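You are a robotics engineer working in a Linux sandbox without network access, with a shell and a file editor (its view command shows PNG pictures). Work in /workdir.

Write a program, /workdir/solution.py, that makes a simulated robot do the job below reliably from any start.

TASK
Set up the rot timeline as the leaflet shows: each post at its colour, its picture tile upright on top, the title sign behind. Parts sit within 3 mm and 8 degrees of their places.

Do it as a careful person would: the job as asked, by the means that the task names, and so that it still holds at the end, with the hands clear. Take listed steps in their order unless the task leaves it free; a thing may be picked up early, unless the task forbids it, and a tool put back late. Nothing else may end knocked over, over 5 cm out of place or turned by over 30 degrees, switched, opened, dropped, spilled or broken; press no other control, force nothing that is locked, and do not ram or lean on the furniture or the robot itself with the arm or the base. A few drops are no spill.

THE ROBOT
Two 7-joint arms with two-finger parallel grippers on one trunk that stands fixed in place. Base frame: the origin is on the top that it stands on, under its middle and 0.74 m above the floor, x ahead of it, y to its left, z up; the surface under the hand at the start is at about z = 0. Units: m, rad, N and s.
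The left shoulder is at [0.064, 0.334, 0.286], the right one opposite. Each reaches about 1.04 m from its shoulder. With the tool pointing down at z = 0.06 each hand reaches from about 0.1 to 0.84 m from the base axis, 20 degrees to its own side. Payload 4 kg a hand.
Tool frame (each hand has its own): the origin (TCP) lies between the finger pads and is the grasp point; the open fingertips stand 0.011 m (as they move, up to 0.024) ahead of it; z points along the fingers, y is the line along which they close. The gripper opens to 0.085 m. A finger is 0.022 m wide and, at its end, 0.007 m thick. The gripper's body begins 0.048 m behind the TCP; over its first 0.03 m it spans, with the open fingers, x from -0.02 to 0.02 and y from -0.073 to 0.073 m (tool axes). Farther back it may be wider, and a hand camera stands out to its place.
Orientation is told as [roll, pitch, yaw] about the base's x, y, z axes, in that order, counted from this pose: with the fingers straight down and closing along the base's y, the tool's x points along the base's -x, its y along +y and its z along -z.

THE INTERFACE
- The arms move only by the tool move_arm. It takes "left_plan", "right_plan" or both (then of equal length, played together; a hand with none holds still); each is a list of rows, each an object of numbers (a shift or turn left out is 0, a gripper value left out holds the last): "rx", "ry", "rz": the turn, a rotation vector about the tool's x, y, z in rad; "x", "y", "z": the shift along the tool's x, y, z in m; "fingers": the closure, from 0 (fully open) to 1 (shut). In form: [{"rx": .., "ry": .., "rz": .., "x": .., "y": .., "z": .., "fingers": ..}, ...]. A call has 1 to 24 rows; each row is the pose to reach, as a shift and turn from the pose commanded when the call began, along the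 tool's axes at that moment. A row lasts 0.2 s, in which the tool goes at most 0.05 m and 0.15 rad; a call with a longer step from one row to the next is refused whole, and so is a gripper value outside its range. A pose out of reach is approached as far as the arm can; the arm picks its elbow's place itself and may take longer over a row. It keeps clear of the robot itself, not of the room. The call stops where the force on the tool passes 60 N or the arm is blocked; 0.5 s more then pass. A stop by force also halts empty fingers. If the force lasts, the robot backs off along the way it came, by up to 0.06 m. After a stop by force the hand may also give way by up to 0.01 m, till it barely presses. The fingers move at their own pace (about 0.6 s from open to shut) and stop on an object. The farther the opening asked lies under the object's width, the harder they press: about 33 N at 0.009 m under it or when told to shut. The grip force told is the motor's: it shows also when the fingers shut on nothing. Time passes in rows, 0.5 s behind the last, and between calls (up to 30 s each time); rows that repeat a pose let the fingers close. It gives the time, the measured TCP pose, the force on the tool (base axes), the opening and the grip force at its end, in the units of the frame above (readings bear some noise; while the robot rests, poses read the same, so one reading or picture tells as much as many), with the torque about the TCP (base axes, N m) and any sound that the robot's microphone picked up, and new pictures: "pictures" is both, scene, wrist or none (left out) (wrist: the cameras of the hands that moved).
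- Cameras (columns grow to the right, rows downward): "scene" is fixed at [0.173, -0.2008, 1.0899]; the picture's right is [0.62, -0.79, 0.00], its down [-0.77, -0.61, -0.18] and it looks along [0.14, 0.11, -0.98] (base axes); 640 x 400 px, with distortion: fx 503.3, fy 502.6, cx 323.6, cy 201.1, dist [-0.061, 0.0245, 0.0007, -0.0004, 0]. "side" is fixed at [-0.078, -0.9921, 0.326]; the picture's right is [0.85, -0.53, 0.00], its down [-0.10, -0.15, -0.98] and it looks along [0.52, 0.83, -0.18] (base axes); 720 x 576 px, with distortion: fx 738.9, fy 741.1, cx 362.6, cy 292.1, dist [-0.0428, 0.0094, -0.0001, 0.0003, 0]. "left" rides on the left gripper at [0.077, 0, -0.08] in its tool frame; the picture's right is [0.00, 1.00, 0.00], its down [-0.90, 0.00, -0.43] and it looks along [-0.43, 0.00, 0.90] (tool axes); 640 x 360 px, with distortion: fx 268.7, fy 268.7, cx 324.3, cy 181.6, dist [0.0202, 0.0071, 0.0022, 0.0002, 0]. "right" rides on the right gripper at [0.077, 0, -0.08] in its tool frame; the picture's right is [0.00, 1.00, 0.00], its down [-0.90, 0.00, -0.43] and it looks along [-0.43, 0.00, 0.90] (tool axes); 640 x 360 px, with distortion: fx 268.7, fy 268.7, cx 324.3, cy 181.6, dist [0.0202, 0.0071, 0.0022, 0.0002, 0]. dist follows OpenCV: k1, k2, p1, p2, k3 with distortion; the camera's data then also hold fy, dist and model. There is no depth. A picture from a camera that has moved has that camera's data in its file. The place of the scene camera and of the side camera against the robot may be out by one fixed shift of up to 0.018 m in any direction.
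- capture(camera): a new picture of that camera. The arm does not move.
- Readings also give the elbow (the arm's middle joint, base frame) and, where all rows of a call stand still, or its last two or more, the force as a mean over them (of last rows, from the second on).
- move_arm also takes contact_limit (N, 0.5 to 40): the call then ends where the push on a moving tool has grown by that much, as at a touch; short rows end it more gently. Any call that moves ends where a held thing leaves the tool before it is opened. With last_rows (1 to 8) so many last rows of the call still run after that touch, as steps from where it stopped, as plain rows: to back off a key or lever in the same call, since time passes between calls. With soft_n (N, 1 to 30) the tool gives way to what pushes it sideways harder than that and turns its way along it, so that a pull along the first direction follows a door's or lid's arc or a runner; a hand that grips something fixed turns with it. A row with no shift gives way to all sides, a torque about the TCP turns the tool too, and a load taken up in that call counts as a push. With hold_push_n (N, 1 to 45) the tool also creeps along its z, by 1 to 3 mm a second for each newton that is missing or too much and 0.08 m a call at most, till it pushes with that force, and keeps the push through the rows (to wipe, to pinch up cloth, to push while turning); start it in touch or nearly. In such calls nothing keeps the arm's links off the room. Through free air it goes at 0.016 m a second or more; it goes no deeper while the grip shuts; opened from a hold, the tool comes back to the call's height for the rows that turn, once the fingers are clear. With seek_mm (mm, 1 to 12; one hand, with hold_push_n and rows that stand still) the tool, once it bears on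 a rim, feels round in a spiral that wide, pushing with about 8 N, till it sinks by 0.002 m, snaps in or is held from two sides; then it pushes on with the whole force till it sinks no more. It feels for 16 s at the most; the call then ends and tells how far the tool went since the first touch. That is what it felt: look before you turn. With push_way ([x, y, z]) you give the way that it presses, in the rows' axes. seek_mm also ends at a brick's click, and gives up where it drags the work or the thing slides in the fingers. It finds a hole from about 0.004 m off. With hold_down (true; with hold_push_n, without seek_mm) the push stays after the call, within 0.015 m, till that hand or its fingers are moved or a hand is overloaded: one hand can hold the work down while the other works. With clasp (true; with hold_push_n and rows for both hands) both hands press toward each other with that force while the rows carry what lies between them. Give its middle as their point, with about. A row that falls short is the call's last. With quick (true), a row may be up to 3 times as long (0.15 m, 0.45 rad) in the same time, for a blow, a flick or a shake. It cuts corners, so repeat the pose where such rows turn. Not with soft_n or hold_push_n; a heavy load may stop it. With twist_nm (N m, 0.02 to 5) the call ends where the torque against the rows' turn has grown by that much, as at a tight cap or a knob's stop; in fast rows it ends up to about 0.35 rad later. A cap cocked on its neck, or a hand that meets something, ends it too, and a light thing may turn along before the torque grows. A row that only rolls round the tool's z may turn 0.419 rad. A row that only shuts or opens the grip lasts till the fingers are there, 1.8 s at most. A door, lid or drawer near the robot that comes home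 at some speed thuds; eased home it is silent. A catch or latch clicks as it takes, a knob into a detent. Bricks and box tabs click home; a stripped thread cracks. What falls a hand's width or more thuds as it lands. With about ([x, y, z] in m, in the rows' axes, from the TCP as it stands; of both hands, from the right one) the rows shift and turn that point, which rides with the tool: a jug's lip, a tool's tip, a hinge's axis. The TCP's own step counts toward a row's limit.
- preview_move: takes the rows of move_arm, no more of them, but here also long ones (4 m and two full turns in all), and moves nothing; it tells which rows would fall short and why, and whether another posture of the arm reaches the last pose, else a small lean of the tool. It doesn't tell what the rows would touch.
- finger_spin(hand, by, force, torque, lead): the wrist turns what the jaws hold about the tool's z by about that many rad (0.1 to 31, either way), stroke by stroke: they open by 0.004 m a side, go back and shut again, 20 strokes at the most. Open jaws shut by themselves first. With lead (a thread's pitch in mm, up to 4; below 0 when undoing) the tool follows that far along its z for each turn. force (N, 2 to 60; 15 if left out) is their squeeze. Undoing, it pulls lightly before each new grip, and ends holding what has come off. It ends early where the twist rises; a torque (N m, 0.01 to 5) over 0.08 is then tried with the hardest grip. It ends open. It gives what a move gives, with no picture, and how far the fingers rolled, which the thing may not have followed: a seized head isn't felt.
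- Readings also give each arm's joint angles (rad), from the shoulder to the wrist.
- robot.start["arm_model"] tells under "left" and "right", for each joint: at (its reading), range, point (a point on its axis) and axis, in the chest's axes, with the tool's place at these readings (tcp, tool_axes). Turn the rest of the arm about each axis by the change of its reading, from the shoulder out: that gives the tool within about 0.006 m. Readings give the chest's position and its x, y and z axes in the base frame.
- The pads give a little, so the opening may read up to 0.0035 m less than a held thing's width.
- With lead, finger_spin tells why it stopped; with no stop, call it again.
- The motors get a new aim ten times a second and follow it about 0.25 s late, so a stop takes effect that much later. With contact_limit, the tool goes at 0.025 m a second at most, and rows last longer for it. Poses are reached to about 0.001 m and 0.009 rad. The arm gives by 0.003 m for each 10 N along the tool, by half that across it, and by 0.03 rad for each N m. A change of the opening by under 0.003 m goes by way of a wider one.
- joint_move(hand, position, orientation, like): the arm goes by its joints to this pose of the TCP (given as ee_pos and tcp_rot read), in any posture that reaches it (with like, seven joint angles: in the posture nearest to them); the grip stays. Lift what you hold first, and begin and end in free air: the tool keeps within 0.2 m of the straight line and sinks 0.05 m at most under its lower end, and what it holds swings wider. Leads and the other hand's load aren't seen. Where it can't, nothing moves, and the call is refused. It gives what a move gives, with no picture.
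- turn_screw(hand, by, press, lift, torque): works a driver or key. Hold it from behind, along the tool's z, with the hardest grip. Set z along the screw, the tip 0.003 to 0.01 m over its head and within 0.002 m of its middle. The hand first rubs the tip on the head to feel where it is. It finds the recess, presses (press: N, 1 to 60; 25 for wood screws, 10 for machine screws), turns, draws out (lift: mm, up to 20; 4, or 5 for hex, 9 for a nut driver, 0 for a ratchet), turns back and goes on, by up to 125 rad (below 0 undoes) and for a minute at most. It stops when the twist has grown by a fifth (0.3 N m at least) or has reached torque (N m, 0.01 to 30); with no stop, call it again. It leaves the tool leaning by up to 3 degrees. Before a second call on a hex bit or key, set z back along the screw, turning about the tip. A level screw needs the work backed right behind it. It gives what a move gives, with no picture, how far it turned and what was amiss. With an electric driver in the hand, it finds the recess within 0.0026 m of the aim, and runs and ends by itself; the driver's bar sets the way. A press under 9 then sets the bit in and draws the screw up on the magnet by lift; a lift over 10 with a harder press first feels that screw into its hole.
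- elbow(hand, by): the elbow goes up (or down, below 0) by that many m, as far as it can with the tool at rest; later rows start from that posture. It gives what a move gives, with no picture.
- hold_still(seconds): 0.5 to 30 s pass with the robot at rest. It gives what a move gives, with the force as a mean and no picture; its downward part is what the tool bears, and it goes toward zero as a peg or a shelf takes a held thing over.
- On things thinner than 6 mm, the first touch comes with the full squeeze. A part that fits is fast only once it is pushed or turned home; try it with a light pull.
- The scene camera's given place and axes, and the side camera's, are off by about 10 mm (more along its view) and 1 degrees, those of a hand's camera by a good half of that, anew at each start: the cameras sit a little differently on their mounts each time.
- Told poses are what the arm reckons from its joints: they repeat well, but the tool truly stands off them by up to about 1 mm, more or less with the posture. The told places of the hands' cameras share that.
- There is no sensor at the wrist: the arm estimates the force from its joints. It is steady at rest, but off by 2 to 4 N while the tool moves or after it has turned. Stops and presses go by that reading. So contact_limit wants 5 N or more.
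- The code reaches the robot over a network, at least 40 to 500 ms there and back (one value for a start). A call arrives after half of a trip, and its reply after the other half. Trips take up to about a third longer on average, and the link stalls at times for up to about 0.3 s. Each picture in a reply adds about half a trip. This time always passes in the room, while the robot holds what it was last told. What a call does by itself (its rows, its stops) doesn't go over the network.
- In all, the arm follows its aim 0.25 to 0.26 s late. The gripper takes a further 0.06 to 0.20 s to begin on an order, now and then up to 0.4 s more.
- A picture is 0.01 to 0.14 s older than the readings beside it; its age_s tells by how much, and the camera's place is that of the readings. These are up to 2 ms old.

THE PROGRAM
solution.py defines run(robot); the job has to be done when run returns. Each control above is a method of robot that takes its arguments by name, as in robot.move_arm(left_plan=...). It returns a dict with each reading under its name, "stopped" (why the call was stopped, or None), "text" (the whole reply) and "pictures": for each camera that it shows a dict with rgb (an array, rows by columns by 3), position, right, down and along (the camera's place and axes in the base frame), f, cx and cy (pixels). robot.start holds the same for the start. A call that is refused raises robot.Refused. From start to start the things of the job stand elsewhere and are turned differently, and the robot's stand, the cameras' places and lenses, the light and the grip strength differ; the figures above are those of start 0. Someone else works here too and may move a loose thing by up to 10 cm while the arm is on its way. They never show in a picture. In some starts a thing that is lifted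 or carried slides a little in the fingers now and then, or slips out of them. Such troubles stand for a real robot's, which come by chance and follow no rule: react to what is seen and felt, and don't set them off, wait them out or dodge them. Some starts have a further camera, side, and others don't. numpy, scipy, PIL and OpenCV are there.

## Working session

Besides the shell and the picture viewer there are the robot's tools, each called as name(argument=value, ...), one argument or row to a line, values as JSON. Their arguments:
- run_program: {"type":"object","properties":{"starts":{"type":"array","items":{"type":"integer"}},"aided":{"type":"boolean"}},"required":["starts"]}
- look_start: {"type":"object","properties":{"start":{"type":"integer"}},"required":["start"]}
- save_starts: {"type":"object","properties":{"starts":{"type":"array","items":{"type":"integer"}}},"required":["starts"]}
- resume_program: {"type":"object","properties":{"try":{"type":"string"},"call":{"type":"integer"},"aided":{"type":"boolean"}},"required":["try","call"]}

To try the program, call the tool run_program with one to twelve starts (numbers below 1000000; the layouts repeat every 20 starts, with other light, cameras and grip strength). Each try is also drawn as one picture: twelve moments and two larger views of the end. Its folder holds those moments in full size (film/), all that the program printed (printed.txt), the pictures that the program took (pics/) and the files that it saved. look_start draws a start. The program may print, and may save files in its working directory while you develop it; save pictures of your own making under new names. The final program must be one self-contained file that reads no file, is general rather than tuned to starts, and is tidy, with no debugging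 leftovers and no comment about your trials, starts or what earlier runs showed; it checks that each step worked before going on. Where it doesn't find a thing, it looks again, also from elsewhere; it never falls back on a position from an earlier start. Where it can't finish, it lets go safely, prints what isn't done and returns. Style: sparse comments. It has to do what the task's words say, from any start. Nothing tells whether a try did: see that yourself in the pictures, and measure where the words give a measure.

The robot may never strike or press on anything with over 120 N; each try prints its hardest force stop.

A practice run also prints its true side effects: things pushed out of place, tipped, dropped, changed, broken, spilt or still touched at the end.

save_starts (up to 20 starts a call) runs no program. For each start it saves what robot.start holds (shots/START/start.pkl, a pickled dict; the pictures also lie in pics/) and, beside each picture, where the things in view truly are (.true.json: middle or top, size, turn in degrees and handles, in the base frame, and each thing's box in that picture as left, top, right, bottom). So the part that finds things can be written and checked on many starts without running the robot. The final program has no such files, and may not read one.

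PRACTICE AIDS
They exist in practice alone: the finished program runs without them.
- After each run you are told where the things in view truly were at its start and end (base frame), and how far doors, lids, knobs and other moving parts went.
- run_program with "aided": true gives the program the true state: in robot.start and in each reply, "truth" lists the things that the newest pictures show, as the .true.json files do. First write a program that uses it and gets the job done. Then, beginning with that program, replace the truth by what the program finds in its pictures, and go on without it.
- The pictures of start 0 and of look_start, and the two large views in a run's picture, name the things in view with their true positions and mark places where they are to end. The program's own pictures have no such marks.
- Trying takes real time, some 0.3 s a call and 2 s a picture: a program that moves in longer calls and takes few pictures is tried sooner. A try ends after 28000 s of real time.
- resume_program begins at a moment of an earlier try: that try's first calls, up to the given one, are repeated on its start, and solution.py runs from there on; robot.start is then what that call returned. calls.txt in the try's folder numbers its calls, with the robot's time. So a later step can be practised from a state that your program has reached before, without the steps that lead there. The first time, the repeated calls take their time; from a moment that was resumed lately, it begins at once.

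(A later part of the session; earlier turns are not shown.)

```bash
cd /workdir && cat src/b_vision.py
```

```text
# ---------------------------------------------------------------- vision

class View:
    """A picture with its camera's pose and lens."""

    def __init__(self, picture, mount=np.eye(4), hand=None, gains=1):
        self.image = cv2.GaussianBlur(np.float32(picture['rgb'] * gains), (0, 0), 0.7)
        self.told = axes(picture['right'], picture['down'], picture['along'], 1000 * np.array(picture['position']))
        self.pose, self.hand = self.told @ mount, hand
        self.focus = np.array([picture['f'], picture.get('fy', picture['f'])])
        self.centre = np.array([picture['cx'], picture['cy']])
        self.lens = picture.get('dist', np.zeros(5))

    def project(self, points, pose=None):
        q = apply(inv(self.pose if pose is None else pose), points)
        x, y = np.moveaxis(q[..., :2] / np.maximum(q[..., 2:], 1), -1, 0)
        k1, k2, p1, p2, k3 = self.lens
        r = np.minimum(x * x + y * y, 3)
        g = 1 + r * (k1 + r * (k2 + r * k3))
        return np.stack([x * g + 2 * p1 * x * y + p2 * (r + 2 * x * x),
                         y * g + p1 * (r + 2 * y * y) + 2 * p2 * x * y], -1) * self.focus + self.centre

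    def sample(self, pixels, image=None, border=cv2.BORDER_CONSTANT):
        return cv2.remap(self.image if image is None else image, pixels.astype(np.float32), None,
                         cv2.INTER_LINEAR, borderMode=border)

    def sees(self, points, bodies):
        pixels = self.project(points)
        seen = ((pixels > 5) & (pixels < np.array(self.image.shape[1::-1]) - 6)).all(1)
        for body in bodies:
            seen &= ~body.hides(self.pose[:3, 3], points, -0.15)
        if self.hand is not None:
            seen &= ~self.hand.hides(self.pose[:3, 3], points, 0.8)
        return seen

    def cover(self, bodies):
        """The pixels that these bodies take up."""
        mask = np.zeros(self.image.shape[:2], np.uint8)
        for box in (box for body in bodies for box in apply(body.pose, body.corners())):
            if apply(inv(self.pose), box)[:, 2].min() > 5:
                cv2.fillConvexPoly(mask, cv2.convexHull(np.int32(np.rint(self.project(box)))), 1)
        return cv2.dilate(mask, np.ones((5, 5), np.uint8)) > 0

    def tint(self, part):
        """How much each pixel has of the part's colour, from 0 to 1."""
        def chroma(rgb):
            r, g, b = np.moveaxis(rgb, -1, 0)
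            return (r - (g + b) / 2 + 0.866j * (g - b)) / (r + g + b + 80)

        ratio = chroma(self.image) / chroma(PAINTS[part.index])
        tint = np.minimum(np.abs(ratio), 1) * np.exp(-(np.angle(ratio, True) / HUE_SPREADS[part.index]) ** 2)
        return np.clip((tint - 0.3) / 0.45, 0, 1)


def edge_profiles(view, body, others, nudges, offsets):
    """Edge strength across each visible outline point, how each nudge of the body moves that point, and its weight."""
    seen = view.sees(apply(body.pose, body.points), [body, *others])
    points, ways = body.points[seen], body.ways[seen]
    pixels = view.project(apply(body.pose, points))
    along = view.project(apply(body.pose, points + ways)) - pixels
    scale = norm(along, axis=1)
    along /= scale[:, None] + 1e-9
    across = along[:, ::-1] * [-1, 1]
    apart = pixels[None] - pixels[:, None]
    side, ahead = np.abs((apart * across[:, None]).sum(2)), np.abs((apart * along[:, None]).sum(2))
    beside = (side < 2.8) & (ahead < 5) & (np.abs(along @ along.T) > 0.9)
    weights = body.weights[seen] * scale ** 0.3 / np.maximum(1, beside @ (scale * body.spacing / 10))
    weights /= 1 + 3 * (beside & (side > 0.8)).any(1)
    clear = scale > 0.15
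    if not clear.any():
        return np.zeros((0, len(offsets))), np.zeros((0, len(nudges))), np.zeros(0)
    points, pixels, along, across = points[clear], pixels[clear], along[clear], across[clear]
    line = pixels[:, None] + offsets[:, None] * across[:, None]
    colour = np.mean([view.sample(line + k * along[:, None], border=cv2.BORDER_REPLICATE)
                      for k in (-1.5, -0.5, 0.5, 1.5)], 0)
    change = 4 * gaussian_filter1d(colour, 2, axis=1, order=1)
    darker = ((view.project(apply(body.pose, points + body.darker[seen][clear])) - pixels) * across).sum(1)
    strength = norm(change, axis=2) * (change.sum(2) * darker[:, None] < 1e-3)
    slopes = ((view.project(apply(body.pose @ nudges, points)) - pixels) * across).sum(2).T
    return strength, slopes, weights[clear]


def align(views, body, others, shift, turn, pivot=(0, 0, 0)):
    """Moves a body onto its edges in the views, from a pose known to about shift (mm) and turn (degrees)
    along its own axes. Returns the share of its outline that was found."""
    start, total = body.pose @ at(*pivot), np.zeros(6)
    sigma = np.r_[np.broadcast_to(shift, 3), np.broadcast_to(turn, 3) * DEG]
    steps = np.diag(sigma) / 100
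    nudges = at(*pivot) @ frame(steps[:, :3], steps[:, 3:]) @ inv(at(*pivot))
    for span in (24, 24, 4, 4):
        offsets = np.arange(-span, span + 0.1, 0.25)
        profiles = [edge_profiles(view, body, others, nudges, offsets) for view in views]
        strength, slopes, weights = map(np.concatenate, zip(*profiles))
        if len(slopes) < 8:
            return 0
        slopes, rows, move = 100 * slopes, np.arange(len(slopes)), np.zeros(6)
        floor = 1.5 + 1.5 * np.percentile(strength[strength > 0], 25)
        if span > 4:
            merit = np.maximum(strength - gaussian_filter1d(strength, 8, axis=1), 0)
            merit = merit / (merit + floor / 2)
            moves, spread = np.zeros((1, 6)), 1.3
            for blur, keep in ((5, 200), (4, 100), (3, 50), (3, 25), (3, 25), (2, 12), (2, 1)):
                scatter = RNG.normal(size=(2000, 6)) * RNG.choice([spread, 1.5], (2000, 6), p=[0.85, 0.15])
                moves = np.vstack([moves, moves[RNG.integers(len(moves), size=2000)] + scatter])
                cells = np.clip(np.rint(4 * (moves @ slopes.T + span)), 0, 8 * span).astype(int)
                score = 10 * gaussian_filter1d(merit, blur, axis=1)[rows, cells] @ weights
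                score -= 0.5 * ((total + moves) ** 2).sum(1)
                moves, spread = moves[np.argsort(-score)[:keep]], spread / 2
            move = moves[0]
        for _ in range(6):
            near = np.abs(offsets - (slopes @ move)[:, None])[:, 1:-1] < 2
            a, b, c = strength[:, :-2], strength[:, 1:-1], strength[:, 2:]
            peaks = b * (near & (b >= a) & (b > c))
            k = peaks.argmax(1)
            a, b, c = a[rows, k], b[rows, k], c[rows, k]
            edge = offsets[k + 1] + np.clip((a - c) / (8 * np.minimum(a - 2 * b + c, -1e-6)), -0.2, 0.2)
            miss = edge - slopes @ move
            found = peaks[rows, k] > floor
            weight = 12 * weights * found * b ** 2 / (b ** 2 + 9 * floor ** 2) / (1 + (miss / 0.5) ** 2)
            move = np.linalg.solve((slopes.T * weight) @ slopes + np.eye(6), (slopes.T * weight) @ edge - total)
        total += move
        body.pose = start @ frame((total * sigma)[:3], (total * sigma)[3:]) @ inv(at(*pivot))
    return np.average(found & (np.abs(miss) < 0.9), weights=weights)


def sheet(across, along):
    """A grid of points in the plane z = 0."""
    x, y = np.meshgrid(across, along, indexing='ij')
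    return np.stack([x, y, 0 * x], -1)


def spot_base(view, near, reach, yaws, cell):
    """Best match of the base's coloured strip and holes within reach of a pose: (score, pose)."""
    grid = sheet(np.arange(-42, 43, cell), np.arange(-174, 175, cell))
    pattern = np.full(grid.shape, BROWN, np.float32)
    inks = [(225, 215, 200)] + [(55, 30, 12)] * 6 + list(PAINTS) + [(55, 30, 12)]
    for (low, high), ink in zip([block(LABEL_X, 0, 26, 336, 0, 0)] + BASE_MARKS, inks):
        pattern[((grid[..., :2] >= low[:2]) & (grid[..., :2] <= high[:2])).all(2)] = ink
    opponent = np.float32([[1, -1, 0], [0.5, 0.5, -1], [0.15, 0.15, 0.15]]).T
    pattern = cv2.GaussianBlur(pattern, (0, 0), 0.8) @ opponent
    reach = cell * (reach // cell)
    ground = sheet(np.arange(-42 - reach, 43 + reach, cell), np.arange(-174 - reach, 175 + reach, cell))
    best = (-1, near)
    for yaw in yaws:
        pose = near @ spun(z=yaw * DEG)
        seen = view.sample(view.project(apply(pose @ at(z=BASE_TOP), ground))) @ opponent
        _, score, _, (j, i) = cv2.minMaxLoc(cv2.matchTemplate(seen, pattern, cv2.TM_CCOEFF_NORMED))
        if score > best[0]:
            best = (score, pose @ at(cell * i - reach, cell * j - reach))
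    return best


def hand_eye(views, sightings):
    """The camera's mount and the base's pose that agree with the base as each view shows it."""
    points = outline(BASE_MARKS, 8)[0]
    seen = [v.sees(apply(pose, points), []) for v, pose in zip(views, sightings)]
    pixels = [v.project(apply(pose, points[k])) for v, pose, k in zip(views, sightings, seen)]

    def unpack(x):
        return frame(x[:3], x[3:6] * DEG), frame((x[6], x[7], 0), (0, 0, x[8] * DEG))

    def misses(x):
        mount, pose = unpack(x)
        return np.concatenate([(v.project(apply(pose, points[k]), v.told @ mount) - p).ravel()
                               for v, p, k in zip(views, pixels, seen)] + [x[:3] / 6, x[3:6]])

    fit = least_squares(misses, np.r_[np.zeros(6), sightings[0][:2, 3], turn_of(sightings[0])[2] / DEG])
    return (*unpack(fit.x), np.sqrt(np.mean(fit.fun ** 2)))


def balance(view, base):
    """Channel gains that give the labels on the base their own colours."""
    spots = sheet([-9, 9], np.arange(-20, 21, 4))
    seen = [view.sample(view.project(apply(base @ at(LABEL_X, y, LABEL_TOP), spots))) for y in STATIONS]
    return PAINTS.sum(0) / np.median(seen, (1, 2)).sum(0)


class Evidence:
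    """Rates poses of a part, up to 1, by how well its colour ends where it should in some views."""

    def __init__(self, part, views, lookalikes=(), screens=()):
        self.part, self.views, self.maps = part, views, []
        self.blur = 2.5 if part.kind == 'post' else 1
        for view in views:
            layers, free = view.image, ~view.cover([view.hand])
            if part.kind == 'post':
                layers = view.tint(part) * (1 - 0.8 * view.cover(lookalikes))
                free &= ~view.cover(screens) | (layers > 0.5)
            self.maps.append(np.float32(np.dstack([layers, free])))

    def contrast(self, on, off):
        if self.part.kind == 'post':
            return (on - off)[..., 0]
        taken = 1 - (on + 5) / (off + 5)
        size = taken @ INKS[self.part.index]
        return np.clip(size / 0.6, 0, 1) * np.exp(30 * (size / (norm(taken, axis=2) + 1e-6) - 1))

    def rate(self, poses, blur=0.3):
        maps, scores = [cv2.GaussianBlur(m, (0, 0), blur) for m in self.maps], []
        for chunk in np.array_split(poses, len(poses) // 2000 + 1):
            total = seen = 0
            for view, layers in zip(self.views, maps):
                *pair, weights = self.part.probes(chunk, view.pose[:3, 3])
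                on, off = (view.sample(view.project(points), layers) for points in pair)
                weights = weights * on[..., -1] * off[..., -1]
                total += (weights * self.contrast(on[..., :-1], off[..., :-1])).mean(1)
                seen += weights.mean(1)
            scores.append(total / np.maximum(seen, 0.2 * len(self.views)))
        return np.concatenate(scores)

    def climb(self, poses, shift, turn):
        """The best pose near these ones, and its score; shift and turn are the first round's scatter."""
        middle = at(z=self.part.tall / 2)
        for scale in 0.7 ** np.arange(6):
            noise = scale * RNG.normal(size=(2, 1500, 3))
            tries = poses[RNG.integers(len(poses), size=1500)] @ middle @ frame(shift * noise[0], turn * DEG * noise[1])
            poses = np.concatenate([poses, tries @ inv(middle)])
            scores = self.rate(poses, 0.3 + self.blur * scale)
            poses = poses[np.argsort(-scores)[:max(5, int(40 * scale ** 2))]]
        return poses[0], scores.max()

    def guesses(self, poses, apart, count):
        """A few distinct poses that fit well, with their scores, the best first."""
        poses, finds = poses[np.argsort(-self.rate(poses, 0.3 + self.blur))[:2000]], []
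        lever = 0 if self.part.kind == 'tile' else self.part.tall / 2
        while len(poses) and len(finds) < count:
            off = inv(poses[0]) @ poses
            near = (norm((poses - poses[0]) @ [0, 0, self.part.tall / 2, 1], axis=1)
                    + lever * norm(off[:, :3, 2] - [0, 0, 1], axis=1) + 20 * norm(off[:, 1:3, 0], axis=1)) < apart
            finds.append(self.climb(poses[near][:40], 3, 7))
            poses = poses[~near]
        return sorted(finds, key=lambda find: -find[1])


def resting_poses(part, centre, reach, supports, count):
    """Random ways for a part to lie, stand or lean on the supports round a point."""
    ways = Rotation.from_rotvec(np.pi / 2 * np.array([(0, 1, 0), (0, 1, 0), (1, 0, 0), (0, 0, 0)]))
    leans = RNG.normal(size=(count, 3)) * RNG.choice([0, 0, 0, 0.25, 0.25, 1.5], (count, 1))
    turns = (Rotation.from_rotvec(leans) * ways[RNG.integers(4, size=count)]).as_rotvec()
    places = np.c_[centre[:2] + RNG.uniform(-reach, reach, (count, 2)), np.zeros(count)]
    poses = frame(places, RNG.uniform(-np.pi, np.pi, (count, 1)) * [0, 0, 1]) @ frame(0 * turns, turns)
    poses = poses @ at(z=-part.tall / 2)
    span = np.arange(-reach - 100, reach + 100, 2.0)
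    ground = np.max([body.height(centre[:2] + sheet(span, span)[..., :2]) for body in supports], 0)
    points = apply(poses, np.r_[part.corners().reshape(-1, 3), [(x, 0, part.tall / 2) for x in (-part.thick / 2, part.thick / 2)]])
    i, j = np.moveaxis(np.rint((points[..., :2] - centre[:2] - span[0]) / 2).astype(int), -1, 0)
    poses[:, 2, 3] += (ground[i, j] - points[..., 2]).max(1)
    return poses


def tile_picture(view, pose, others):
    """The colours on the face of a tile that is turned to the camera; NaN where it is hidden."""
    if apply(inv(pose), view.pose[None, :3, 3])[0, 0] > 0:
        pose = pose @ spun(z=np.pi)
    run = np.arange(-14.0, 14.1)
    points = apply(pose @ at(-1.5, 0, 20) @ spun(y=-np.pi / 2), sheet(run, run))
    colours = np.log(view.sample(view.project(points)) + 10)
    colours[~view.sees(points.reshape(-1, 3), others).reshape(points.shape[:2])] = np.nan
    return colours


def likeness(a, b):
    both = ~np.isnan(a + b).any(2)
    if both.sum() < 200:
        return 0
    a, b = a[both] - a[both].mean(0), b[both] - b[both].mean(0)
    return (a * b).sum() / (norm(a) * norm(b) + 1e-9)
```

```bash
cd /workdir && sed -n 1,420p src/d_job.py
```

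```text
# ---------------------------------------------------------------- the job

LANE = 110
NUDGES = [(0, 0), (0, 0.8), (0, -0.8), (0.8, 0), (-0.8, 0), (0.8, 0.8), (-0.8, -0.8), (-0.8, 0.8), (0.8, -0.8),
          (0, 1.7), (0, -1.7), (1.7, 0), (-1.7, 0), (0, 2.6), (0, -2.6)]
SHOWS = 0.27


def top_grips(part, aside=0):
    """Tool poses, in the part's frame, that hold its two faces from above."""
    height = part.tall + {'post': 2, 'tile': 1, 'sign': -6}[part.kind]
    return [pointing(yaw, 0, aside, height) for yaw in (90, 270)]


def other_grips(part):
    """(use, tool pose in the part's frame, width held) for a part that does not stand upright."""
    x, y, z = np.eye(3)

    def grip(point, way, closing, span, deep):
        for side in (closing, -closing):
            yield axes(np.cross(side, way), side, way, np.array(point) + way * (deep - fingertips(span))), span

    grips = []
    for s in (1, -1):
        if part.kind == 'tile':
            grips += [('pass', *g) for g in grip((0, 0, 20), s * x, y, 40, 1.2)]
            grips += [('lay', *g) for g in grip((0, 0, 20), s * x, z, 40, 1.2)]
            grips += [('lay', *g) for way in (y, z) for g in grip((0, 0, 20), s * way, x, 3, -4)]
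        if part.kind == 'post':
            for height in np.arange(part.tall - 38, 9, -14):
                grips += [('pass', *g) for g in grip((0, 0, height), s * x, y, 14, 5)]
                grips += [('lay', *g) for g in grip((0, 0, height), s * y, x, 14, 5)]
            grips += [('lay', *g) for g in grip((0, 0, part.tall - 8), s * x, y, 48, 5)]
            grips += [('lay', *g) for g in grip((0, 14 * s, part.tall - 8), -s * y, x, 14, 8)]
            grips += [('lay', *g) for g in grip((0, 0, 0), z, (x if s > 0 else y), 14, 20)]
    return grips


class Job:
    def __init__(self, robot):
        self.robot = robot
        self.left, self.right = self.arms = Arm(robot, 'left'), Arm(robot, 'right')
        self.active = self.right
        self.posts = [Part('post', i) for i in range(6)]
        self.tiles = [Part('tile', i) for i in range(6)]
        self.sign = Part('sign')
        self.parts = self.posts + self.tiles + [self.sign]
        self.base, self.board, self.leaflet = Body(BASE, None, BASE_MARKS), Body(TABLE + BOARD), Body(LEAFLET)
        self.fixtures = [self.board, self.base, self.leaflet, Body(MAST, at())]
        self.spotted, self.unsure, self.upset, self.stuck = None, [], False, False

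    # -------- what is where

    def known(self, left_out=None):
        return [p for p in self.parts if p.pose is not None and not p.lost and p is not left_out]

    def around(self, left_out=None):
        return [body for body in self.fixtures if body is not left_out] + self.known(left_out)

    def on_board(self, pose):
        return (inv(self.board.pose) @ pose)[:3, 3]

    def seat(self, part):
        if part.kind == 'post':
            return self.base.pose @ at(0, STATIONS[part.index], BASE_TOP - part.depth)
        if part.kind == 'sign':
            return self.base.pose @ at(*SIGN_SLOT, BASE_TOP - part.depth)
        post = self.posts[part.index]
        return self.facing(post.pose) @ at(z=post.tall - part.depth)

    def facing(self, pose):
        """Of a part's two like ways round, the one that agrees with the base."""
        return pose if pose[:3, 0] @ self.base.pose[:3, 0] > 0 else pose @ spun(z=np.pi)

    def sits(self, part):
        if part.lost or part.pose is None or (part.kind == 'tile' and not self.sits(self.posts[part.index])):
            return False
        middle = at(z=part.tall / 2)
        off = inv(self.seat(part) @ middle) @ self.facing(part.pose) @ middle
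        return norm(off[:3, 3]) < 2.6 and norm(turn_of(off)) < 7 * DEG

    def guesses(self, part, views, point, reach, apart):
        """Likely poses of a loose part within reach of a point, with their scores."""
        others = self.known(part)
        label = Body([BASE_MARKS[6 + part.index]], self.base.pose)
        twins = [p for p in others if p.index == part.index or (p is self.sign and part.index == 5)]
        poses = np.concatenate([resting_poses(part, point, reach, self.fixtures[:2], 40000 + 600 * int(reach)),
                                resting_poses(part, point, reach, self.fixtures[:2] + others, 20000)])
        poses = poses[np.all([norm((poses - p.pose) @ [0, 0, p.tall / 2, 1], axis=1) > 12 for p in others], 0)]
        finds = Evidence(part, views, [label] + twins, others).guesses(poses, apart, 8)
        return [(pose, score) for pose, score in finds if min(part.gap(p, pose)[0] for p in others + self.fixtures) > -6]

    # -------- moving clear of things

    def other(self, arm):
        return self.right if arm is self.left else self.left

    def clearance(self, arm, poses, width, bodies):
        hand = hand_body(width)
        gaps = [hand.gap(body, poses).min() for body in bodies]
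        if arm.held:
            gaps += [arm.held.gap(body, poses @ arm.grip).min() for body in bodies]
        return min(gaps)

    def leg(self, arm, start, end):
        """The two poses raised to the lowest height at which the way between them is clear, or None."""
        bodies = self.around(arm.held) + self.unsure + [self.other(arm).body()]
        for z in [*np.arange(max(start[2, 3], end[2, 3]), CEILING, 6), CEILING]:
            ends = arm.lifted(start, z), arm.lifted(end, z)
            if self.clearance(arm, np.r_[ends[:1], arm.path(*ends, 8)], arm.width, bodies) > 6:
                return ends

    def travel(self, arm, goal, via=()):
        """Goes to a pose by way of some points on the board, or along the lane if that way is not clear."""
        for points in (via, [(LANE, self.on_board(pose)[1]) for pose in (arm.pose, goal)]):
            stops = [at(*((self.board.pose @ at(*point))[:3, 3] - goal[:3, 3])) @ goal for point in points] + [goal]
            route = [arm.pose]
            for stop in stops:
                route += self.leg(arm, route[-1], stop) or ()
            if len(route) == 2 * len(stops) + 1:
                for pose in route[1:] + [goal]:
                    arm.move(pose)
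                return
        raise Trouble(f'no clear way for the {arm.side} hand')

    def park(self, arm):
        if norm((arm.pose - arm.rest)[:3, 3]) > 20:
            self.travel(arm, arm.rest)
        if arm.wound_up():
            arm.unfold()

    def use(self, arm):
        self.park(self.other(arm))
        if arm.wound_up() and not arm.held:
            self.park(arm)
        self.active = arm
        return arm

    def arm_for(self, point):
        across = self.on_board(at(*point))[1]
        return self.active if abs(across) < 180 else self.left if across > 0 else self.right

    def watch(self, arm, point, yaw, distance, aside=(0, 0)):
        """A picture of a point from above, as near as the things round it allow."""
        self.use(arm)
        x, y, z = self.on_board(at(*point)) + [*aside, 0]
        wish = self.board.pose @ pointing(yaw * arm.sign, x, y, z) @ at(0.22 * distance - 77, 0, 80 - distance)
        wish = raised(wish, min(wish[2, 3], CEILING))
        retreat = self.board.pose @ at(LANE, self.on_board(wish)[1], CEILING)
        for share in np.linspace(0, 1, 26):
            goal = at(*(share * (retreat - wish)[:3, 3])) @ wish
            twist = arm.attitude(goal)[2]
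            goal = goal @ spun(z=twist - np.clip(twist, -2.3, 2.3))
            column = np.array([raised(goal, z) for z in np.linspace(goal[2, 3], CEILING, 6)])
            if arm.reaches(goal, 10) and self.clearance(arm, column, arm.width, self.around() + self.unsure) > 10:
                break
        self.travel(arm, goal)
        return arm.look()

    def circle(self, point, distance):
        """Pictures of a point from four sides."""
        arm, out = self.use(self.arm_for(point)), 0.5 * min(distance, 250)
        arm.open(10)
        return [self.watch(arm, point, yaw, distance, aside) for yaw, aside in
                ((90, (-out, 0)), (90, (out, 0)), (180, (0, out)), (180, (0, -out)))]

    # -------- getting to know the table

    def place_kit(self, pose):
        """Takes the board to be at this pose, with all that stands on it."""
        for part in self.parts:
            if part.pose is not None:
                part.pose = pose @ inv(self.board.pose) @ part.pose
        self.base.pose = self.board.pose = pose

    def scene(self):
        return View(self.robot.capture(camera='scene')['pictures']['scene'])

    def find_base(self):
        scene = self.scene()
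        score, pose = spot_base(scene, at(350), 400, range(-90, 91, 3), 4)
        if score > 0.6:
            self.spotted = spot_base(scene, pose, 10, range(-3, 4), 2)[1]
        for arm, y in ((self.left, 200), (self.left, 0), (self.right, 200)):
            if score > 0.6:
                break
            arm.go(arm.mirrored(180, 300, y, CEILING))
            score, pose = spot_base(arm.look(), at(300, y * arm.sign), 300, range(-90, 91, 3), 4)
            arm.go(arm.rest)
        if score <= 0.6:
            raise Trouble('the base is not to be seen')
        self.place_kit(pose)
        self.leaflet.pose = pose

    def follow_kit(self):
        """Looks whether the board has been moved, and measures it anew if so."""
        if self.spotted is None:
            return
        for arm in self.arms:
            self.park(arm)
        score, pose = spot_base(self.scene(), self.spotted, 120, range(-20, 21), 2)
        move = inv(self.spotted) @ pose
        if score > 0.55 and (norm(move[:3, 3]) > 6 or norm(turn_of(move)) > 2.5 * DEG):
            self.spotted = pose
            self.place_kit(self.base.pose @ move)
            views = [self.watch(self.active, (self.base.pose @ at(0, y))[:3, 3], 90, 320, (-30, 0)) for y in (80, -80)]
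            align(views, self.base, self.known(), (4, 4, 0.1), (0.01, 0.01, 1.5))
            self.place_kit(self.base.pose)

    def calibrate(self, arm):
        """Finds how the hand's camera sits, and the base's exact pose, from three sides."""
        for height in (170, 190, 210):
            views, sightings = [], []
            for yaw, x, y in ((90, 20, 110), (90, 20, -60), (180, 0, 0)):
                self.use(arm).move(self.board.pose @ arm.mirrored(yaw, x, y, height))
                view = arm.look()
                base = Body(BASE, spot_base(view, self.base.pose, 50, range(-5, 6), 2)[1], BASE_MARKS)
                align([view], base, [], (3, 3, 7), 1, (0, 0, BASE_TOP))
                if align([view], base, [], 2, 0.5, (0, 0, BASE_TOP)) > 0.6:
                    views.append(view)
                    sightings.append(base.pose)
            if len(views) == 3:
                mount, pose, miss = hand_eye(views, sightings)
                if miss < 1:
                    views[2].pose = views[2].told @ mount
                    arm.mount, arm.gains = mount, arm.gains * balance(views[2], pose)
                    self.base.pose = self.board.pose = self.leaflet.pose = pose
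                    return
        raise Trouble(f'the {arm.side} camera does not make out the base')

    def survey(self, arm, parts, sites, stops):
        """Tells which part stands at which site of a rack."""
        views = []
        for stop in stops:
            self.travel(self.use(arm), self.board.pose @ arm.mirrored(90, *stop))
            views.append(arm.look())
        sites = np.array([self.board.pose @ at(*site) for site in sites])
        poses = np.concatenate(sites[:, None] @ frame(RNG.normal(size=(60, 3)) * [1, 1, 0.5]))
        scores = np.array([[Evidence(part, [view]).rate(poses) for view in views] for part in parts])
        scores = scores.reshape(len(parts), len(views), len(sites), -1).max((1, 3))
        for i, j in zip(*linear_sum_assignment(-scores)):
            parts[i].pose = sites[j]

    def begin(self):
        for arm in (self.right, self.left):
            arm.unfold()
            arm.open(18)
        self.find_base()
        self.calibrate(self.right)
        self.sign.pose = self.board.pose @ at(*SIGN_SITE)
        self.survey(self.right, self.tiles, TILE_SITES, [(125, 300, 130), (125, 400, 130), (40, 400, 130), (40, 300, 130)])
        self.calibrate(self.left)
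        self.survey(self.left, self.posts, POST_SITES, [(85, 300, 200), (85, 380, 200)])

    # -------- looking at a part

    def turn_upright(self, part, views):
        """Of the four ways that a tile can be turned in its plane, takes the one that its picture shows."""
        others = self.around(part)
        views = [v for v in views if abs(apply(inv(part.pose), v.pose[None, :3, 3])[0, 0]) > 30]
        if part.picture is None:
            if views and part.pose[2, 2] > 0.98:
                part.picture = tile_picture(views[0], part.pose, others)
            return
        turns = [part.pose @ at(z=20) @ spun(x=k * np.pi / 2) @ at(z=-20) for k in range(4)]
        part.pose = max(turns, key=lambda t: sum(likeness(part.picture, tile_picture(v, t, others)) for v in views))

    def sight(self, part):
        """Measures an upright part where it is thought to be; False if it is not there."""
        before = part.pose = self.facing(part.pose)
        aside = {'post': 0, 'tile': 65, 'sign': -50}[part.kind]
        if part.kind == 'tile' and self.on_board(part.pose)[0] > 85:
            aside = -aside
        view = self.watch(self.arm_for(part.point(0)), part.point(part.tall), 90, 125, (aside, 0))
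        share = align([view], part, self.around(part), (1.5, 1.5, 1), (1, 2.5, 1), (0, 0, 5))
        if share < 0.55 or Evidence(part, [view]).rate(part.pose[None])[0] < SHOWS:
            part.pose = before
            return False
        if part.kind == 'tile':
            self.turn_upright(part, [view])
        return True

    def examine(self, part, point):
        """Measures a part that lies near a point in any attitude; False if it is not there."""
        others, pivot = self.around(part), (0, 0, part.tall / 2)
        views, fits = self.circle(point, 120 + part.tall), []
        for part.pose, score in self.guesses(part, views, point, 15 + part.tall / 3, 20):
            if score > 0.7 * SHOWS:
                align(views, part, others, 2, 4, pivot)
                fits.append((align(views, part, others, 1, 2, pivot), score, part.pose))
        if not fits:
            return False
        share, score, part.pose = max(fits, key=lambda fit: fit[0] + fit[1] / 2)
        if share < 0.55 or score < SHOWS:
            return False
        if part.kind == 'tile':
            self.turn_upright(part, views)
        return True

    def search(self, part, last):
        spots = apply(self.board.pose, sheet([0, 130], np.arange(-375, 376, 150)).reshape(-1, 3))
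        for spot in [last, *spots[np.argsort(norm(spots - last, axis=1))]]:
            spot = np.r_[spot[:2], 20]
            for pose, score in self.guesses(part, self.circle(spot, 190 + part.tall), spot, 110, 50)[:2]:
                if score > SHOWS and self.examine(part, (pose @ at(z=part.tall / 2))[:3, 3]):
                    return True

    def find(self, part):
        """Searches for a part, first where it was last known; the hands keep above all that it may take up."""
        part.lost = self.upset = True
        space = [block(70, 0, 420, 920, 0, BASE_TOP + part.tall)]
        if part.kind == 'tile':
            space += [block(0, y, 30, 60, 0, 16 + post.tall + part.tall) for y, post in zip(STATIONS, self.posts)]
        self.unsure = [Body(space, self.board.pose)]
        last = inv(self.board.pose) @ part.pose
        try:
            self.follow_kit()
            self.unsure[0].pose = self.board.pose
            part.lost = not self.search(part, part.point(part.tall / 2))
        finally:
            self.unsure = []
            if part.lost:
                part.pose = self.board.pose @ last
        if part.lost:
            raise Impasse(f'the {part.name} is not to be found')

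    def locate(self, part):
        if part.lost or part.pose[2, 2] < 0.98 or not self.sight(part):
            self.find(part)

    # -------- handling

    def choose_grip(self, part):
        """The best arm and grip for a part as it is now: (arm, use, tool pose, grip, width held, opening)."""
        grips = [('place', grip, part.thick) for aside in (0, -13, 13) for grip in top_grips(part, aside)]
        grips += other_grips(part)
        choices = []
        for (use, grip, span), arm in itertools.product(grips, self.arms):
            swings = [(a, 0) for a in (20, -20, 40, -40) if use == 'lay']
            for swing, lean in [(0, lean) for lean in (0, 0.6, 1.3, 2.4)] + swings:
                tips = at(z=fingertips(span) - 3)
                turned = grip @ tips @ spun(y=swing * DEG) @ inv(tips) @ at(z=-abs(swing) / 8)
                tool = at(*part.point(0)) @ spun(y=lean * DEG) @ at(*-part.point(0)) @ part.pose @ turned
                slant = norm(arm.attitude(tool)[0]) / DEG
                if slant > 55 or not arm.reaches(tool):
                    continue
                for spare in (16, 8):
                    way_in = tool @ frame(np.arange(0, -41, -10)[:, None] * [0, 0, 1])
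                    ground = self.clearance(arm, way_in, span + spare, self.fixtures)
                    room = self.clearance(arm, way_in, span + spare, self.known(part))
                    cost = ({'place': 0, 'pass': 60, 'lay': 150}[use] + slant + abs(swing) + 2 * lean
                            + 30 * (arm is not self.active) + 5 * arm.strain(tool) + abs(spare - 16 + 8 * (span == 40))
                            + 4 * max(0, 4 - room) + 20 * max(0, -ground) + 2 * abs(grip[1, 3]))
                    if room > 0.5 and ground > -2:
                        choices.append((cost, arm, use, tool, inv(turned), span, span + spare))
        if not choices:
            raise Impasse(f'no grip on the {part.name} is free')
        return min(choices, key=lambda choice: choice[0])[1:]

    def seize(self, arm, part, tool, grip, span):
        """Closes the fingers on a part and checks that they hold it."""
        arm.open(0)
        if abs(arm.width - span) > 1 + span / 10:
            arm.open(span + 16)
            raise Trouble(f'the grip on the {part.name} is not right')
        off = inv(arm.pose) @ tool
        arm.held, arm.span = part, span
        arm.grip = frame(off[:3, 3] * [1, 0, 1], turn_of(off) * [0, 1, 0]) @ grip

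    def let_go(self, arm, spare=12, back=40):
        arm.held = None
        arm.open(arm.span + spare)
        arm.shift(-back * arm.pose[:3, 2])

    def pick(self, part):
        """Lifts a part; returns the arm that holds it and what that grip is good for."""
        arm, use, tool, grip, span, opening = self.choose_grip(part)
        self.use(arm).open(opening)
        self.travel(arm, tool @ at(z=-40))
        if span == 40:
            arm.go(tool @ at(z=-10), 4, touch=10)
            arm.go(tool @ at(z=-5), 3, touch=10)
            arm.go(tool @ at(z=6), 1, touch=5, turning=False)
        elif not arm.go(tool @ at(z=-3), 4, touch=10):
            arm.go(tool, 3, touch=10)
        if norm((arm.pose - tool)[:3, 3]) > 4:
            raise Trouble(f'the hand met something on its way to the {part.name}')
        if span == 40:
            tool = tool @ at(z=(inv(tool) @ arm.pose)[2, 3])
        self.seize(arm, part, tool, grip, span)
        arm.shift((0, 0, 24), 8)
        return arm, use

    def hand_over(self, giver):
        """Passes a part that was lifted lying down to the other hand, which takes it by its top."""
        part, taker = giver.held, self.other(giver)
        across = np.array([0, -giver.sign, 0])
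        way, up = (across - [0, 0, 1]) / 2 ** 0.5, (across + [0, 0, 1]) / 2 ** 0.5
        own = inv(giver.grip)[:3, 2] * [1, 1, 0]
        own /= norm(own)
        pose = (self.board.pose @ axes(way, up, np.cross(way, up), (LANE + 20, 0, 120))
                @ inv(axes(own, (0, 0, 1), np.cross(own, (0, 0, 1)), (0, 0, part.tall))))
        self.travel(giver, pose @ inv(giver.grip))
        grip = min(top_grips(part), key=lambda g: abs(taker.attitude(part.pose @ g)[2]))
        tool = part.pose @ grip
        taker.open(part.thick + 16)
        self.travel(taker, tool @ at(z=-60))
        giver.open(0)
        if taker.go(tool @ at(z=-4), 4, touch=8) or taker.go(tool, 3, touch=8):
            raise Trouble(f'the hands met while passing the {part.name}')
        self.seize(taker, part, tool, inv(grip), part.thick)
        self.let_go(giver, 14, 60)
        return self.use(taker)

    def lay_down(self, arm):
        """Puts a part on the open board, as flat as the grip allows, for a better grip."""
        part = arm.held
        tool_way, face = inv(arm.grip)[:3, 2], np.array([1.0, 0, 0])
```

```bash
cd /workdir && sed -n 421,900p src/d_job.py; cat dev/build.sh dev/ed.py dev/harness.py dev/exp_drop.py
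```

```text
        face *= 1 if face @ tool_way > 0 else -1
        apart = np.arccos(np.clip(face @ tool_way, -1, 1))
        axis = np.cross(tool_way, face)
        down = Rotation.from_rotvec(axis / (norm(axis) + 1e-9) * min(apart, 40 * DEG)).apply(tool_way)
        tilted = frame(turn=Rotation.align_vectors([[0, 0, -1]], [down])[0].as_rotvec()) @ at(z=-part.tall / 2)
        choices = []
        for yaw, y in itertools.product(range(0, 360, 30), (0, 80, -80)):
            pose = self.board.pose @ at(LANE + 15, y) @ spun(z=yaw * DEG) @ tilted
            pose = at(z=BOARD_TOP + 12 - apply(pose, part.corners())[..., 2].min()) @ pose
            tool = pose @ inv(arm.grip)
            if arm.reaches(tool) and self.clearance(arm, tool, arm.width, self.around(part)) > 4:
                choices.append((abs(y) / 100 + abs(pose[0, 2]) + arm.strain(tool) / 10, tool))
        if not choices:
            raise Trouble(f'no room to lay the {part.name} down')
        self.travel(arm, min(choices, key=lambda choice: choice[0])[1])
        arm.shift((0, 0, -18), 1.5, touch=5)
        self.let_go(arm, 30)
        part.lost = True

    def aim(self, arm, part):
        """Carries a part to its seat, and measures both there."""
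        hover = self.seat(part) @ at(z=part.depth + 26)
        arm.grip = min((arm.grip, arm.grip @ spun(z=np.pi)), key=lambda grip: arm.strain(hover @ inv(grip)))
        hover = hover @ inv(arm.grip) @ at(x=-40 * (part.kind == 'tile'))
        here, there = self.on_board(arm.pose)[1], self.on_board(hover)[1]
        lane = 85 if abs(here) > 200 and part is not self.sign else LANE
        self.travel(arm, hover, [(lane, here), (LANE, there)] if abs(here - there) > 60 else ())
        view = arm.look()
        slide = 4 if part.kind == 'post' else 0.3
        align([view], part, [], (0.5, 0.4, slide), (0.25, 0.3, 0.2), (0, 0, part.tall - 10))
        arm.grip = inv(arm.pose) @ part.pose
        if part.kind == 'tile':
            holder = self.posts[part.index]
            shift, turn, pivot = (1, 1, 0.5), (0.3, 0.3, 1.5), (0, 0, holder.tall)
        else:
            holder = self.base
            shift, turn, pivot = (1.5, 1.5, 0.6), (0.1, 0.1, 0.3), (0, there, BASE_TOP)
        before = holder.pose
        share = align([view], holder, self.around(holder), shift, turn, pivot)
        if share < 0.55:
            holder.pose = before
        if share < 0.35:
            raise Trouble(f'the seat of the {part.name} is not where it was')

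    def lower(self, arm, rim):
        """Lowers the held part until it touches; tells how far its foot then is under the rim."""
        part = arm.held
        for height, step in ((8, 4), (4, 4), (-part.depth - 4, 1.5)):
            if arm.go(rim @ at(z=height) @ inv(arm.grip), step, touch=6, turning=height > 0):
                break
        return rim[2, 3] - part.pose[2, 3]

    def insert(self, arm, part):
        self.aim(arm, part)
        rim = self.seat(part) @ at(z=part.depth)
        rim = frame(rim[:3, 3], turn_of(rim) * [0, 0, 1])
        self.travel(arm, rim @ at(z=15) @ inv(arm.grip))
        for attempt, (x, y) in enumerate(NUDGES):
            sunk = self.lower(arm, rim @ at(x, y))
            if sunk > 3.5:
                if sunk < part.depth - 1.5:
                    arm.shift((0, 0, sunk - part.depth - 3), 1.5, touch=10)
                return self.let_go(arm)
            arm.shift((0, 0, 12 + 8 * (attempt == 0)))
            if attempt == 0:
                # A touch beside the opening tells how far the part has slid in the fingers.
                arm.shift(-4.5 * rim[:3, 0])
                arm.shift((0, 0, -24), 1.5, touch=7)
                arm.grip = inv(arm.pose) @ raised(part.pose, rim[2, 3])
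                arm.shift((0, 0, 12))
        raise Trouble(f'the {part.name} does not go in')

    def set_up(self, part):
        """Brings a part to its seat and sees that it sits there; False if that does not come off."""
        for _ in range(8):
            try:
                self.withdraw()
                self.locate(part)
                if self.sits(part):
                    return True
                arm, use = self.pick(part)
                if use == 'lay':
                    self.lay_down(arm)
                else:
                    self.insert(self.hand_over(arm) if use == 'pass' else arm, part)
            except (Trouble, self.robot.Refused) as trouble:
                print(trouble)
                self.stuck = self.upset = True
                if isinstance(trouble, Impasse):
                    break
        return False

    def withdraw(self):
        """After a step that failed, draws the hands back and puts down what they hold."""
        if not self.stuck:
            return
        for arm in sorted(self.arms, key=lambda arm: arm.held is not None):
            if arm.held:
                arm.shift((0, 0, 20))
                self.lay_down(self.use(arm))
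            elif arm.pose[2, 3] < 190:
                arm.shift(-40 * arm.pose[:3, 2])
        self.stuck = False

    def build(self):
        """Sets up the parts in the leaflet's order, and goes over them again after any upset."""
        for _ in range(3):
            self.upset = False
            for group in (self.posts, self.tiles, [self.sign]):
                bare = [part for part in group if not (part.kind == 'post' and self.sits(self.tiles[part.index]))]
                if not all([self.set_up(part) for part in bare]):
                    break
            else:
                if not self.upset:
                    return

    def finish(self):
        for _ in range(3):
            try:
                self.withdraw()
                for arm in self.arms:
                    self.park(arm)
                return
            except (Trouble, self.robot.Refused) as trouble:
                print(trouble)
                self.stuck = True
        for arm in self.arms:
            if arm.held:
                arm.shift((0, 0, -arm.pose[2, 3]), 4, touch=5)
                self.let_go(arm)


def run(robot):
    job = Job(robot)
    try:
        job.begin()
        job.build()
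    except (Trouble, robot.Refused) as trouble:
        print(trouble)
    job.finish()
    missing = [part.name for part in job.parts if not job.sits(part)]
    print('not done: ' + ', '.join(missing) if missing else 'the timeline is set up')
#!/bin/bash
# build.sh            -> clean solution ; build.sh dev [exp.py] -> with harness
cd /workdir; cat src/*.py > solution.py
if [ "$1" = dev ]; then cat dev/harness.py $2 >> solution.py; fi
python3 -c "import ast;ast.parse(open('/workdir/solution.py').read())"; wc -l solution.py
def sub(f,a,b,n=1):
    s=open(f).read(); assert s.count(a)>=1,(f,a); open(f,'w').write(s.replace(a,b,n))
def between(f,a,b,new):
    s=open(f).read(); i=s.index(a); j=s.index(b,i) if b else len(s); open(f,'w').write(s[:i]+new+s[j:])
A,B,C,D=['/workdir/src/'+n for n in('a_geom.py','b_vision.py','c_arm.py','d_job.py')]
H='/workdir/dev/harness.py'


# ================================================================ DEV HARNESS (not part of the solution)
import pickle, time, traceback, sys
np.set_printoptions(precision=2, suppress=True, linewidth=200)
_TIL=['apple core','carton','shirt','tin can','bottle','cracked cup']
class _Rec:
    def __init__(s,robot):
        s.r=robot; s.Refused=robot.Refused; s.start=robot.start; s.f=open('log.pkl','wb'); s.n=0; s.truth={}; s.t=0; s.keep('start',{},robot.start)
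    def keep(s,name,kw,r):
        d=dict(r); d['pictures']={k:{**p,'rgb':cv2.imencode('.webp',np.ascontiguousarray(p['rgb']),[cv2.IMWRITE_WEBP_QUALITY,101])[1]} for k,p in (r.get('pictures') or {}).items()}
        pickle.dump((name,kw,d),s.f); s.f.flush(); s.note(r)
    def note(s,r):
        s.t=r.get('time_s',s.t)
        if r.get('pictures'): s.truth={t['name']:t for t in r.get('truth') or []}
    def __getattr__(s,name):
        def call(**kw):
            if s.n>_MAXCALLS: raise SystemError('dev call limit')
            if name in('elbow','joint_move'): _p('      ',name,kw['hand'])
            r=getattr(s.r,name)(**kw); s.n+=1; s.keep(name,kw,r); return r
        return call
_R=None; _MAXCALLS=1000
_DBG=None
def _p(*a): print(f'[{_R.n} {_R.t:.0f}]',*a,file=_DBG,flush=True)
def tname_(part): return _TIL[part.index]+' tile' if part.kind=='tile' else part.name
def _true(part):
    t=_R.truth.get(_TIL[part.index]+' tile' if part.kind=='tile' else part.name)
    return t and f"true d={np.array(t['centre'])*1000-part.point(part.tall/2)} yaw {t.get('yaw')} tilt {t.get('tilt')}"
def _wrap(owner,name,after=None,before=None):
    f=getattr(owner,name) if owner else globals()[name]
    def g(*a,**k):
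        b=before and before(*a,**k); r=f(*a,**k)
        if after: after(r,b,*a,**k)
        return r
    setattr(owner,name,g) if owner else globals().__setitem__(name,g)
def _al(r,b,views,body,others,shift,turn,pivot=(0,0,0)):
    D=inv(b@at(*pivot))@body.pose@at(*pivot)
    _p('   align',getattr(body,'name','base'),f'q {r:.2f}',D[:3,3],turn_of(D)/DEG,_true(body) if isinstance(body,Part) else '')
_wrap(None,'align',_al,lambda v,b,*a,**k:b.pose.copy())
def _go(r,b,arm,goal,step=35,touch=None,turning=True):
    e=arm.pose[:3,3]-goal[:3,3]; a=turn_of(arm.pose@inv(goal))*1000
    _p('      go',arm.side[0],goal[:3,3].round(1),'err',e.round(1),a.round(0),'touch' if r else '','q',np.array(arm.joints).round(1),'w',round(arm.width,1))
_wrap(Arm,'go',_go)
_wrap(Arm,'open',lambda r,b,arm,w:_p('      open',arm.side[0],w,'->',round(arm.width,1)))
_wrap(None,'hand_eye',lambda r,b,*a:_p('mount',r[0][:3,3],turn_of(r[0])/DEG,'base',r[1][:2,3],round(turn_of(r[1])[2]/DEG,2),'rms',round(r[2],2)))
_wrap(None,'spot_base',lambda r,b,*a:_p('   spot',round(r[0],2),r[1][:2,3]))
_wrap(None,'linear_sum_assignment',lambda r,b,a:_p('survey',r[1],'\n',-a))
_wrap(Evidence,'guesses',lambda r,b,e,*a:[_p('   guess',round(sc,2),(P@at(z=e.part.tall/2))[:3,3].round(),'up',P[:3,2],'n',P[:3,0]) for P,sc in r])
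_wrap(Evidence,'rate',lambda r,b,e,poses,*a:len(poses)==1 and _p('   rate',r))
_wrap(None,'likeness',lambda r,b,*a:_p('   likeness',round(float(r),2)))
_wrap(Job,'choose_grip',lambda r,b,*a:_p('grip',r[0].side,r[1],r[2][:3,3],r[2][:3,2],r[4:]))
for _n in 'set_up pick sight find examine hand_over lay_down insert'.split():
    _wrap(Job,_n,(lambda n:lambda r,b,*a:n in('sight','examine','set_up') and _p(n,'->',r))(_n),(lambda n:lambda j,*a:_p('==',n,*[getattr(x,'name',getattr(x,'side','')) for x in a]))(_n))
_wrap(Job,'lower',lambda r,b,*a:_p('sunk',round(r,1)))
_wrap(Job,'sits',lambda r,b,j,p:_R.truth and tname_(p) in _R.truth and sys._getframe(2).f_code.co_name=='set_up' and _p('sits',r,(inv(j.seat(p))@j.facing(p.pose)@at(z=p.tall/2))[:3,3]-[0,0,p.tall/2]))
_T0=Trouble.__init__
def _ti(s,m): _T0(s,m); _p('TROUBLE',m)
Trouble.__init__=_ti
_DROPS={}; _SEED=0
_play=Arm.play
def _drop_play(arm,rows,**o):
    part=arm.held; plan=part and _DROPS.get(part.name)
    if not plan or 'x' not in rows[0] or o: return _play(arm,rows,**o)
    far=[1000*norm([r['x'],r['y'],r['z']]) for r in rows]
    if far[-1]<plan[0]: plan[0]-=far[-1]; return _play(arm,rows,**o)
    k=max(0,next(i for i,f in enumerate(far) if f>=plan[0])-2); plan.pop(0); grip=arm.grip; p0=arm.pose; arm.held=None; part.lost=True
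    _play(arm,[dict(r,fingers=1-(arm.span+6)/85) if i>=k else r for i,r in enumerate(rows[:k+4])]); part.pose=p0@at(*[1000*rows[min(k+2,len(rows)-1)][c] for c in 'xyz'])@grip; arm.open(0)
    raise Trouble(f'the {part.name} was dropped on purpose')
Arm.play=_drop_play
def _rng(robot): return np.random.default_rng(int(robot.start['pictures']['scene']['rgb'].astype(int).sum())+_SEED)
_run=run
def run(robot):
    global _R,_DBG
    off=type(robot).__name__ in('Fake','Replay'); _DBG=robot.out if off else open('debug.txt','w')
    _R=robot if off else _Rec(robot); t=time.process_time()
    try: globals().get('experiment',_run)(_R)
    except Exception: print(traceback.format_exc()[-500:])
    print('cpu',round(time.process_time()-t),'calls',_R.n,'time',_R.t)
def _sign_trials(robot):
    job=Job(robot); job.begin(); s=job.sign; plain=Job.let_go
    def caged(self,arm,spare=12,back=40):
        arm.held=None; arm.open(6.2); robot.hold_still(seconds=1.5); arm.open(arm.span+spare); arm.shift(-back*arm.pose[:3,2])
    def eased(self,arm,spare=12,back=40):
        arm.shift((0,0,2)); caged(self,arm,spare,back)
    def slid(self,arm,spare=12,back=40):
        arm.held=None; arm.open(6.2); robot.hold_still(seconds=1.5); arm.shift((0,0,40),5)
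    job.locate(s)
    for f in (plain,caged,eased,slid)*3:
        Job.let_go=f
        try:
            arm,use=job.pick(s); job.insert(arm,s); robot.hold_still(seconds=3); job.locate(s)
            t=robot.truth['title sign']; print(f.__name__,np.array(t['centre'])*1000-job.seat(s)[:3,3],t['tilt'],'seen',(s.point(67.5)-job.seat(s)[:3,3]),job.sits(s))
        except Trouble as e: print(e); job.stuck=True; job.withdraw(); job.locate(s)
def experiment(robot):
    g=_rng(robot); y=[t for t in robot.start['truth'] if t['name']=='green post'][0]['centre'][1]-0.295
    if y<-0.05: return _sign_trials(robot)
    for i in g.permutation(6)[:2]: _DROPS[COLOURS[i]+' post']=[round(g.uniform(40,450))]
    for i in g.permutation(6)[:3]: _DROPS[COLOURS[i]+' tile']=[round(g.uniform(40,600))]
    print('drops',_DROPS)
    _run(robot)
```

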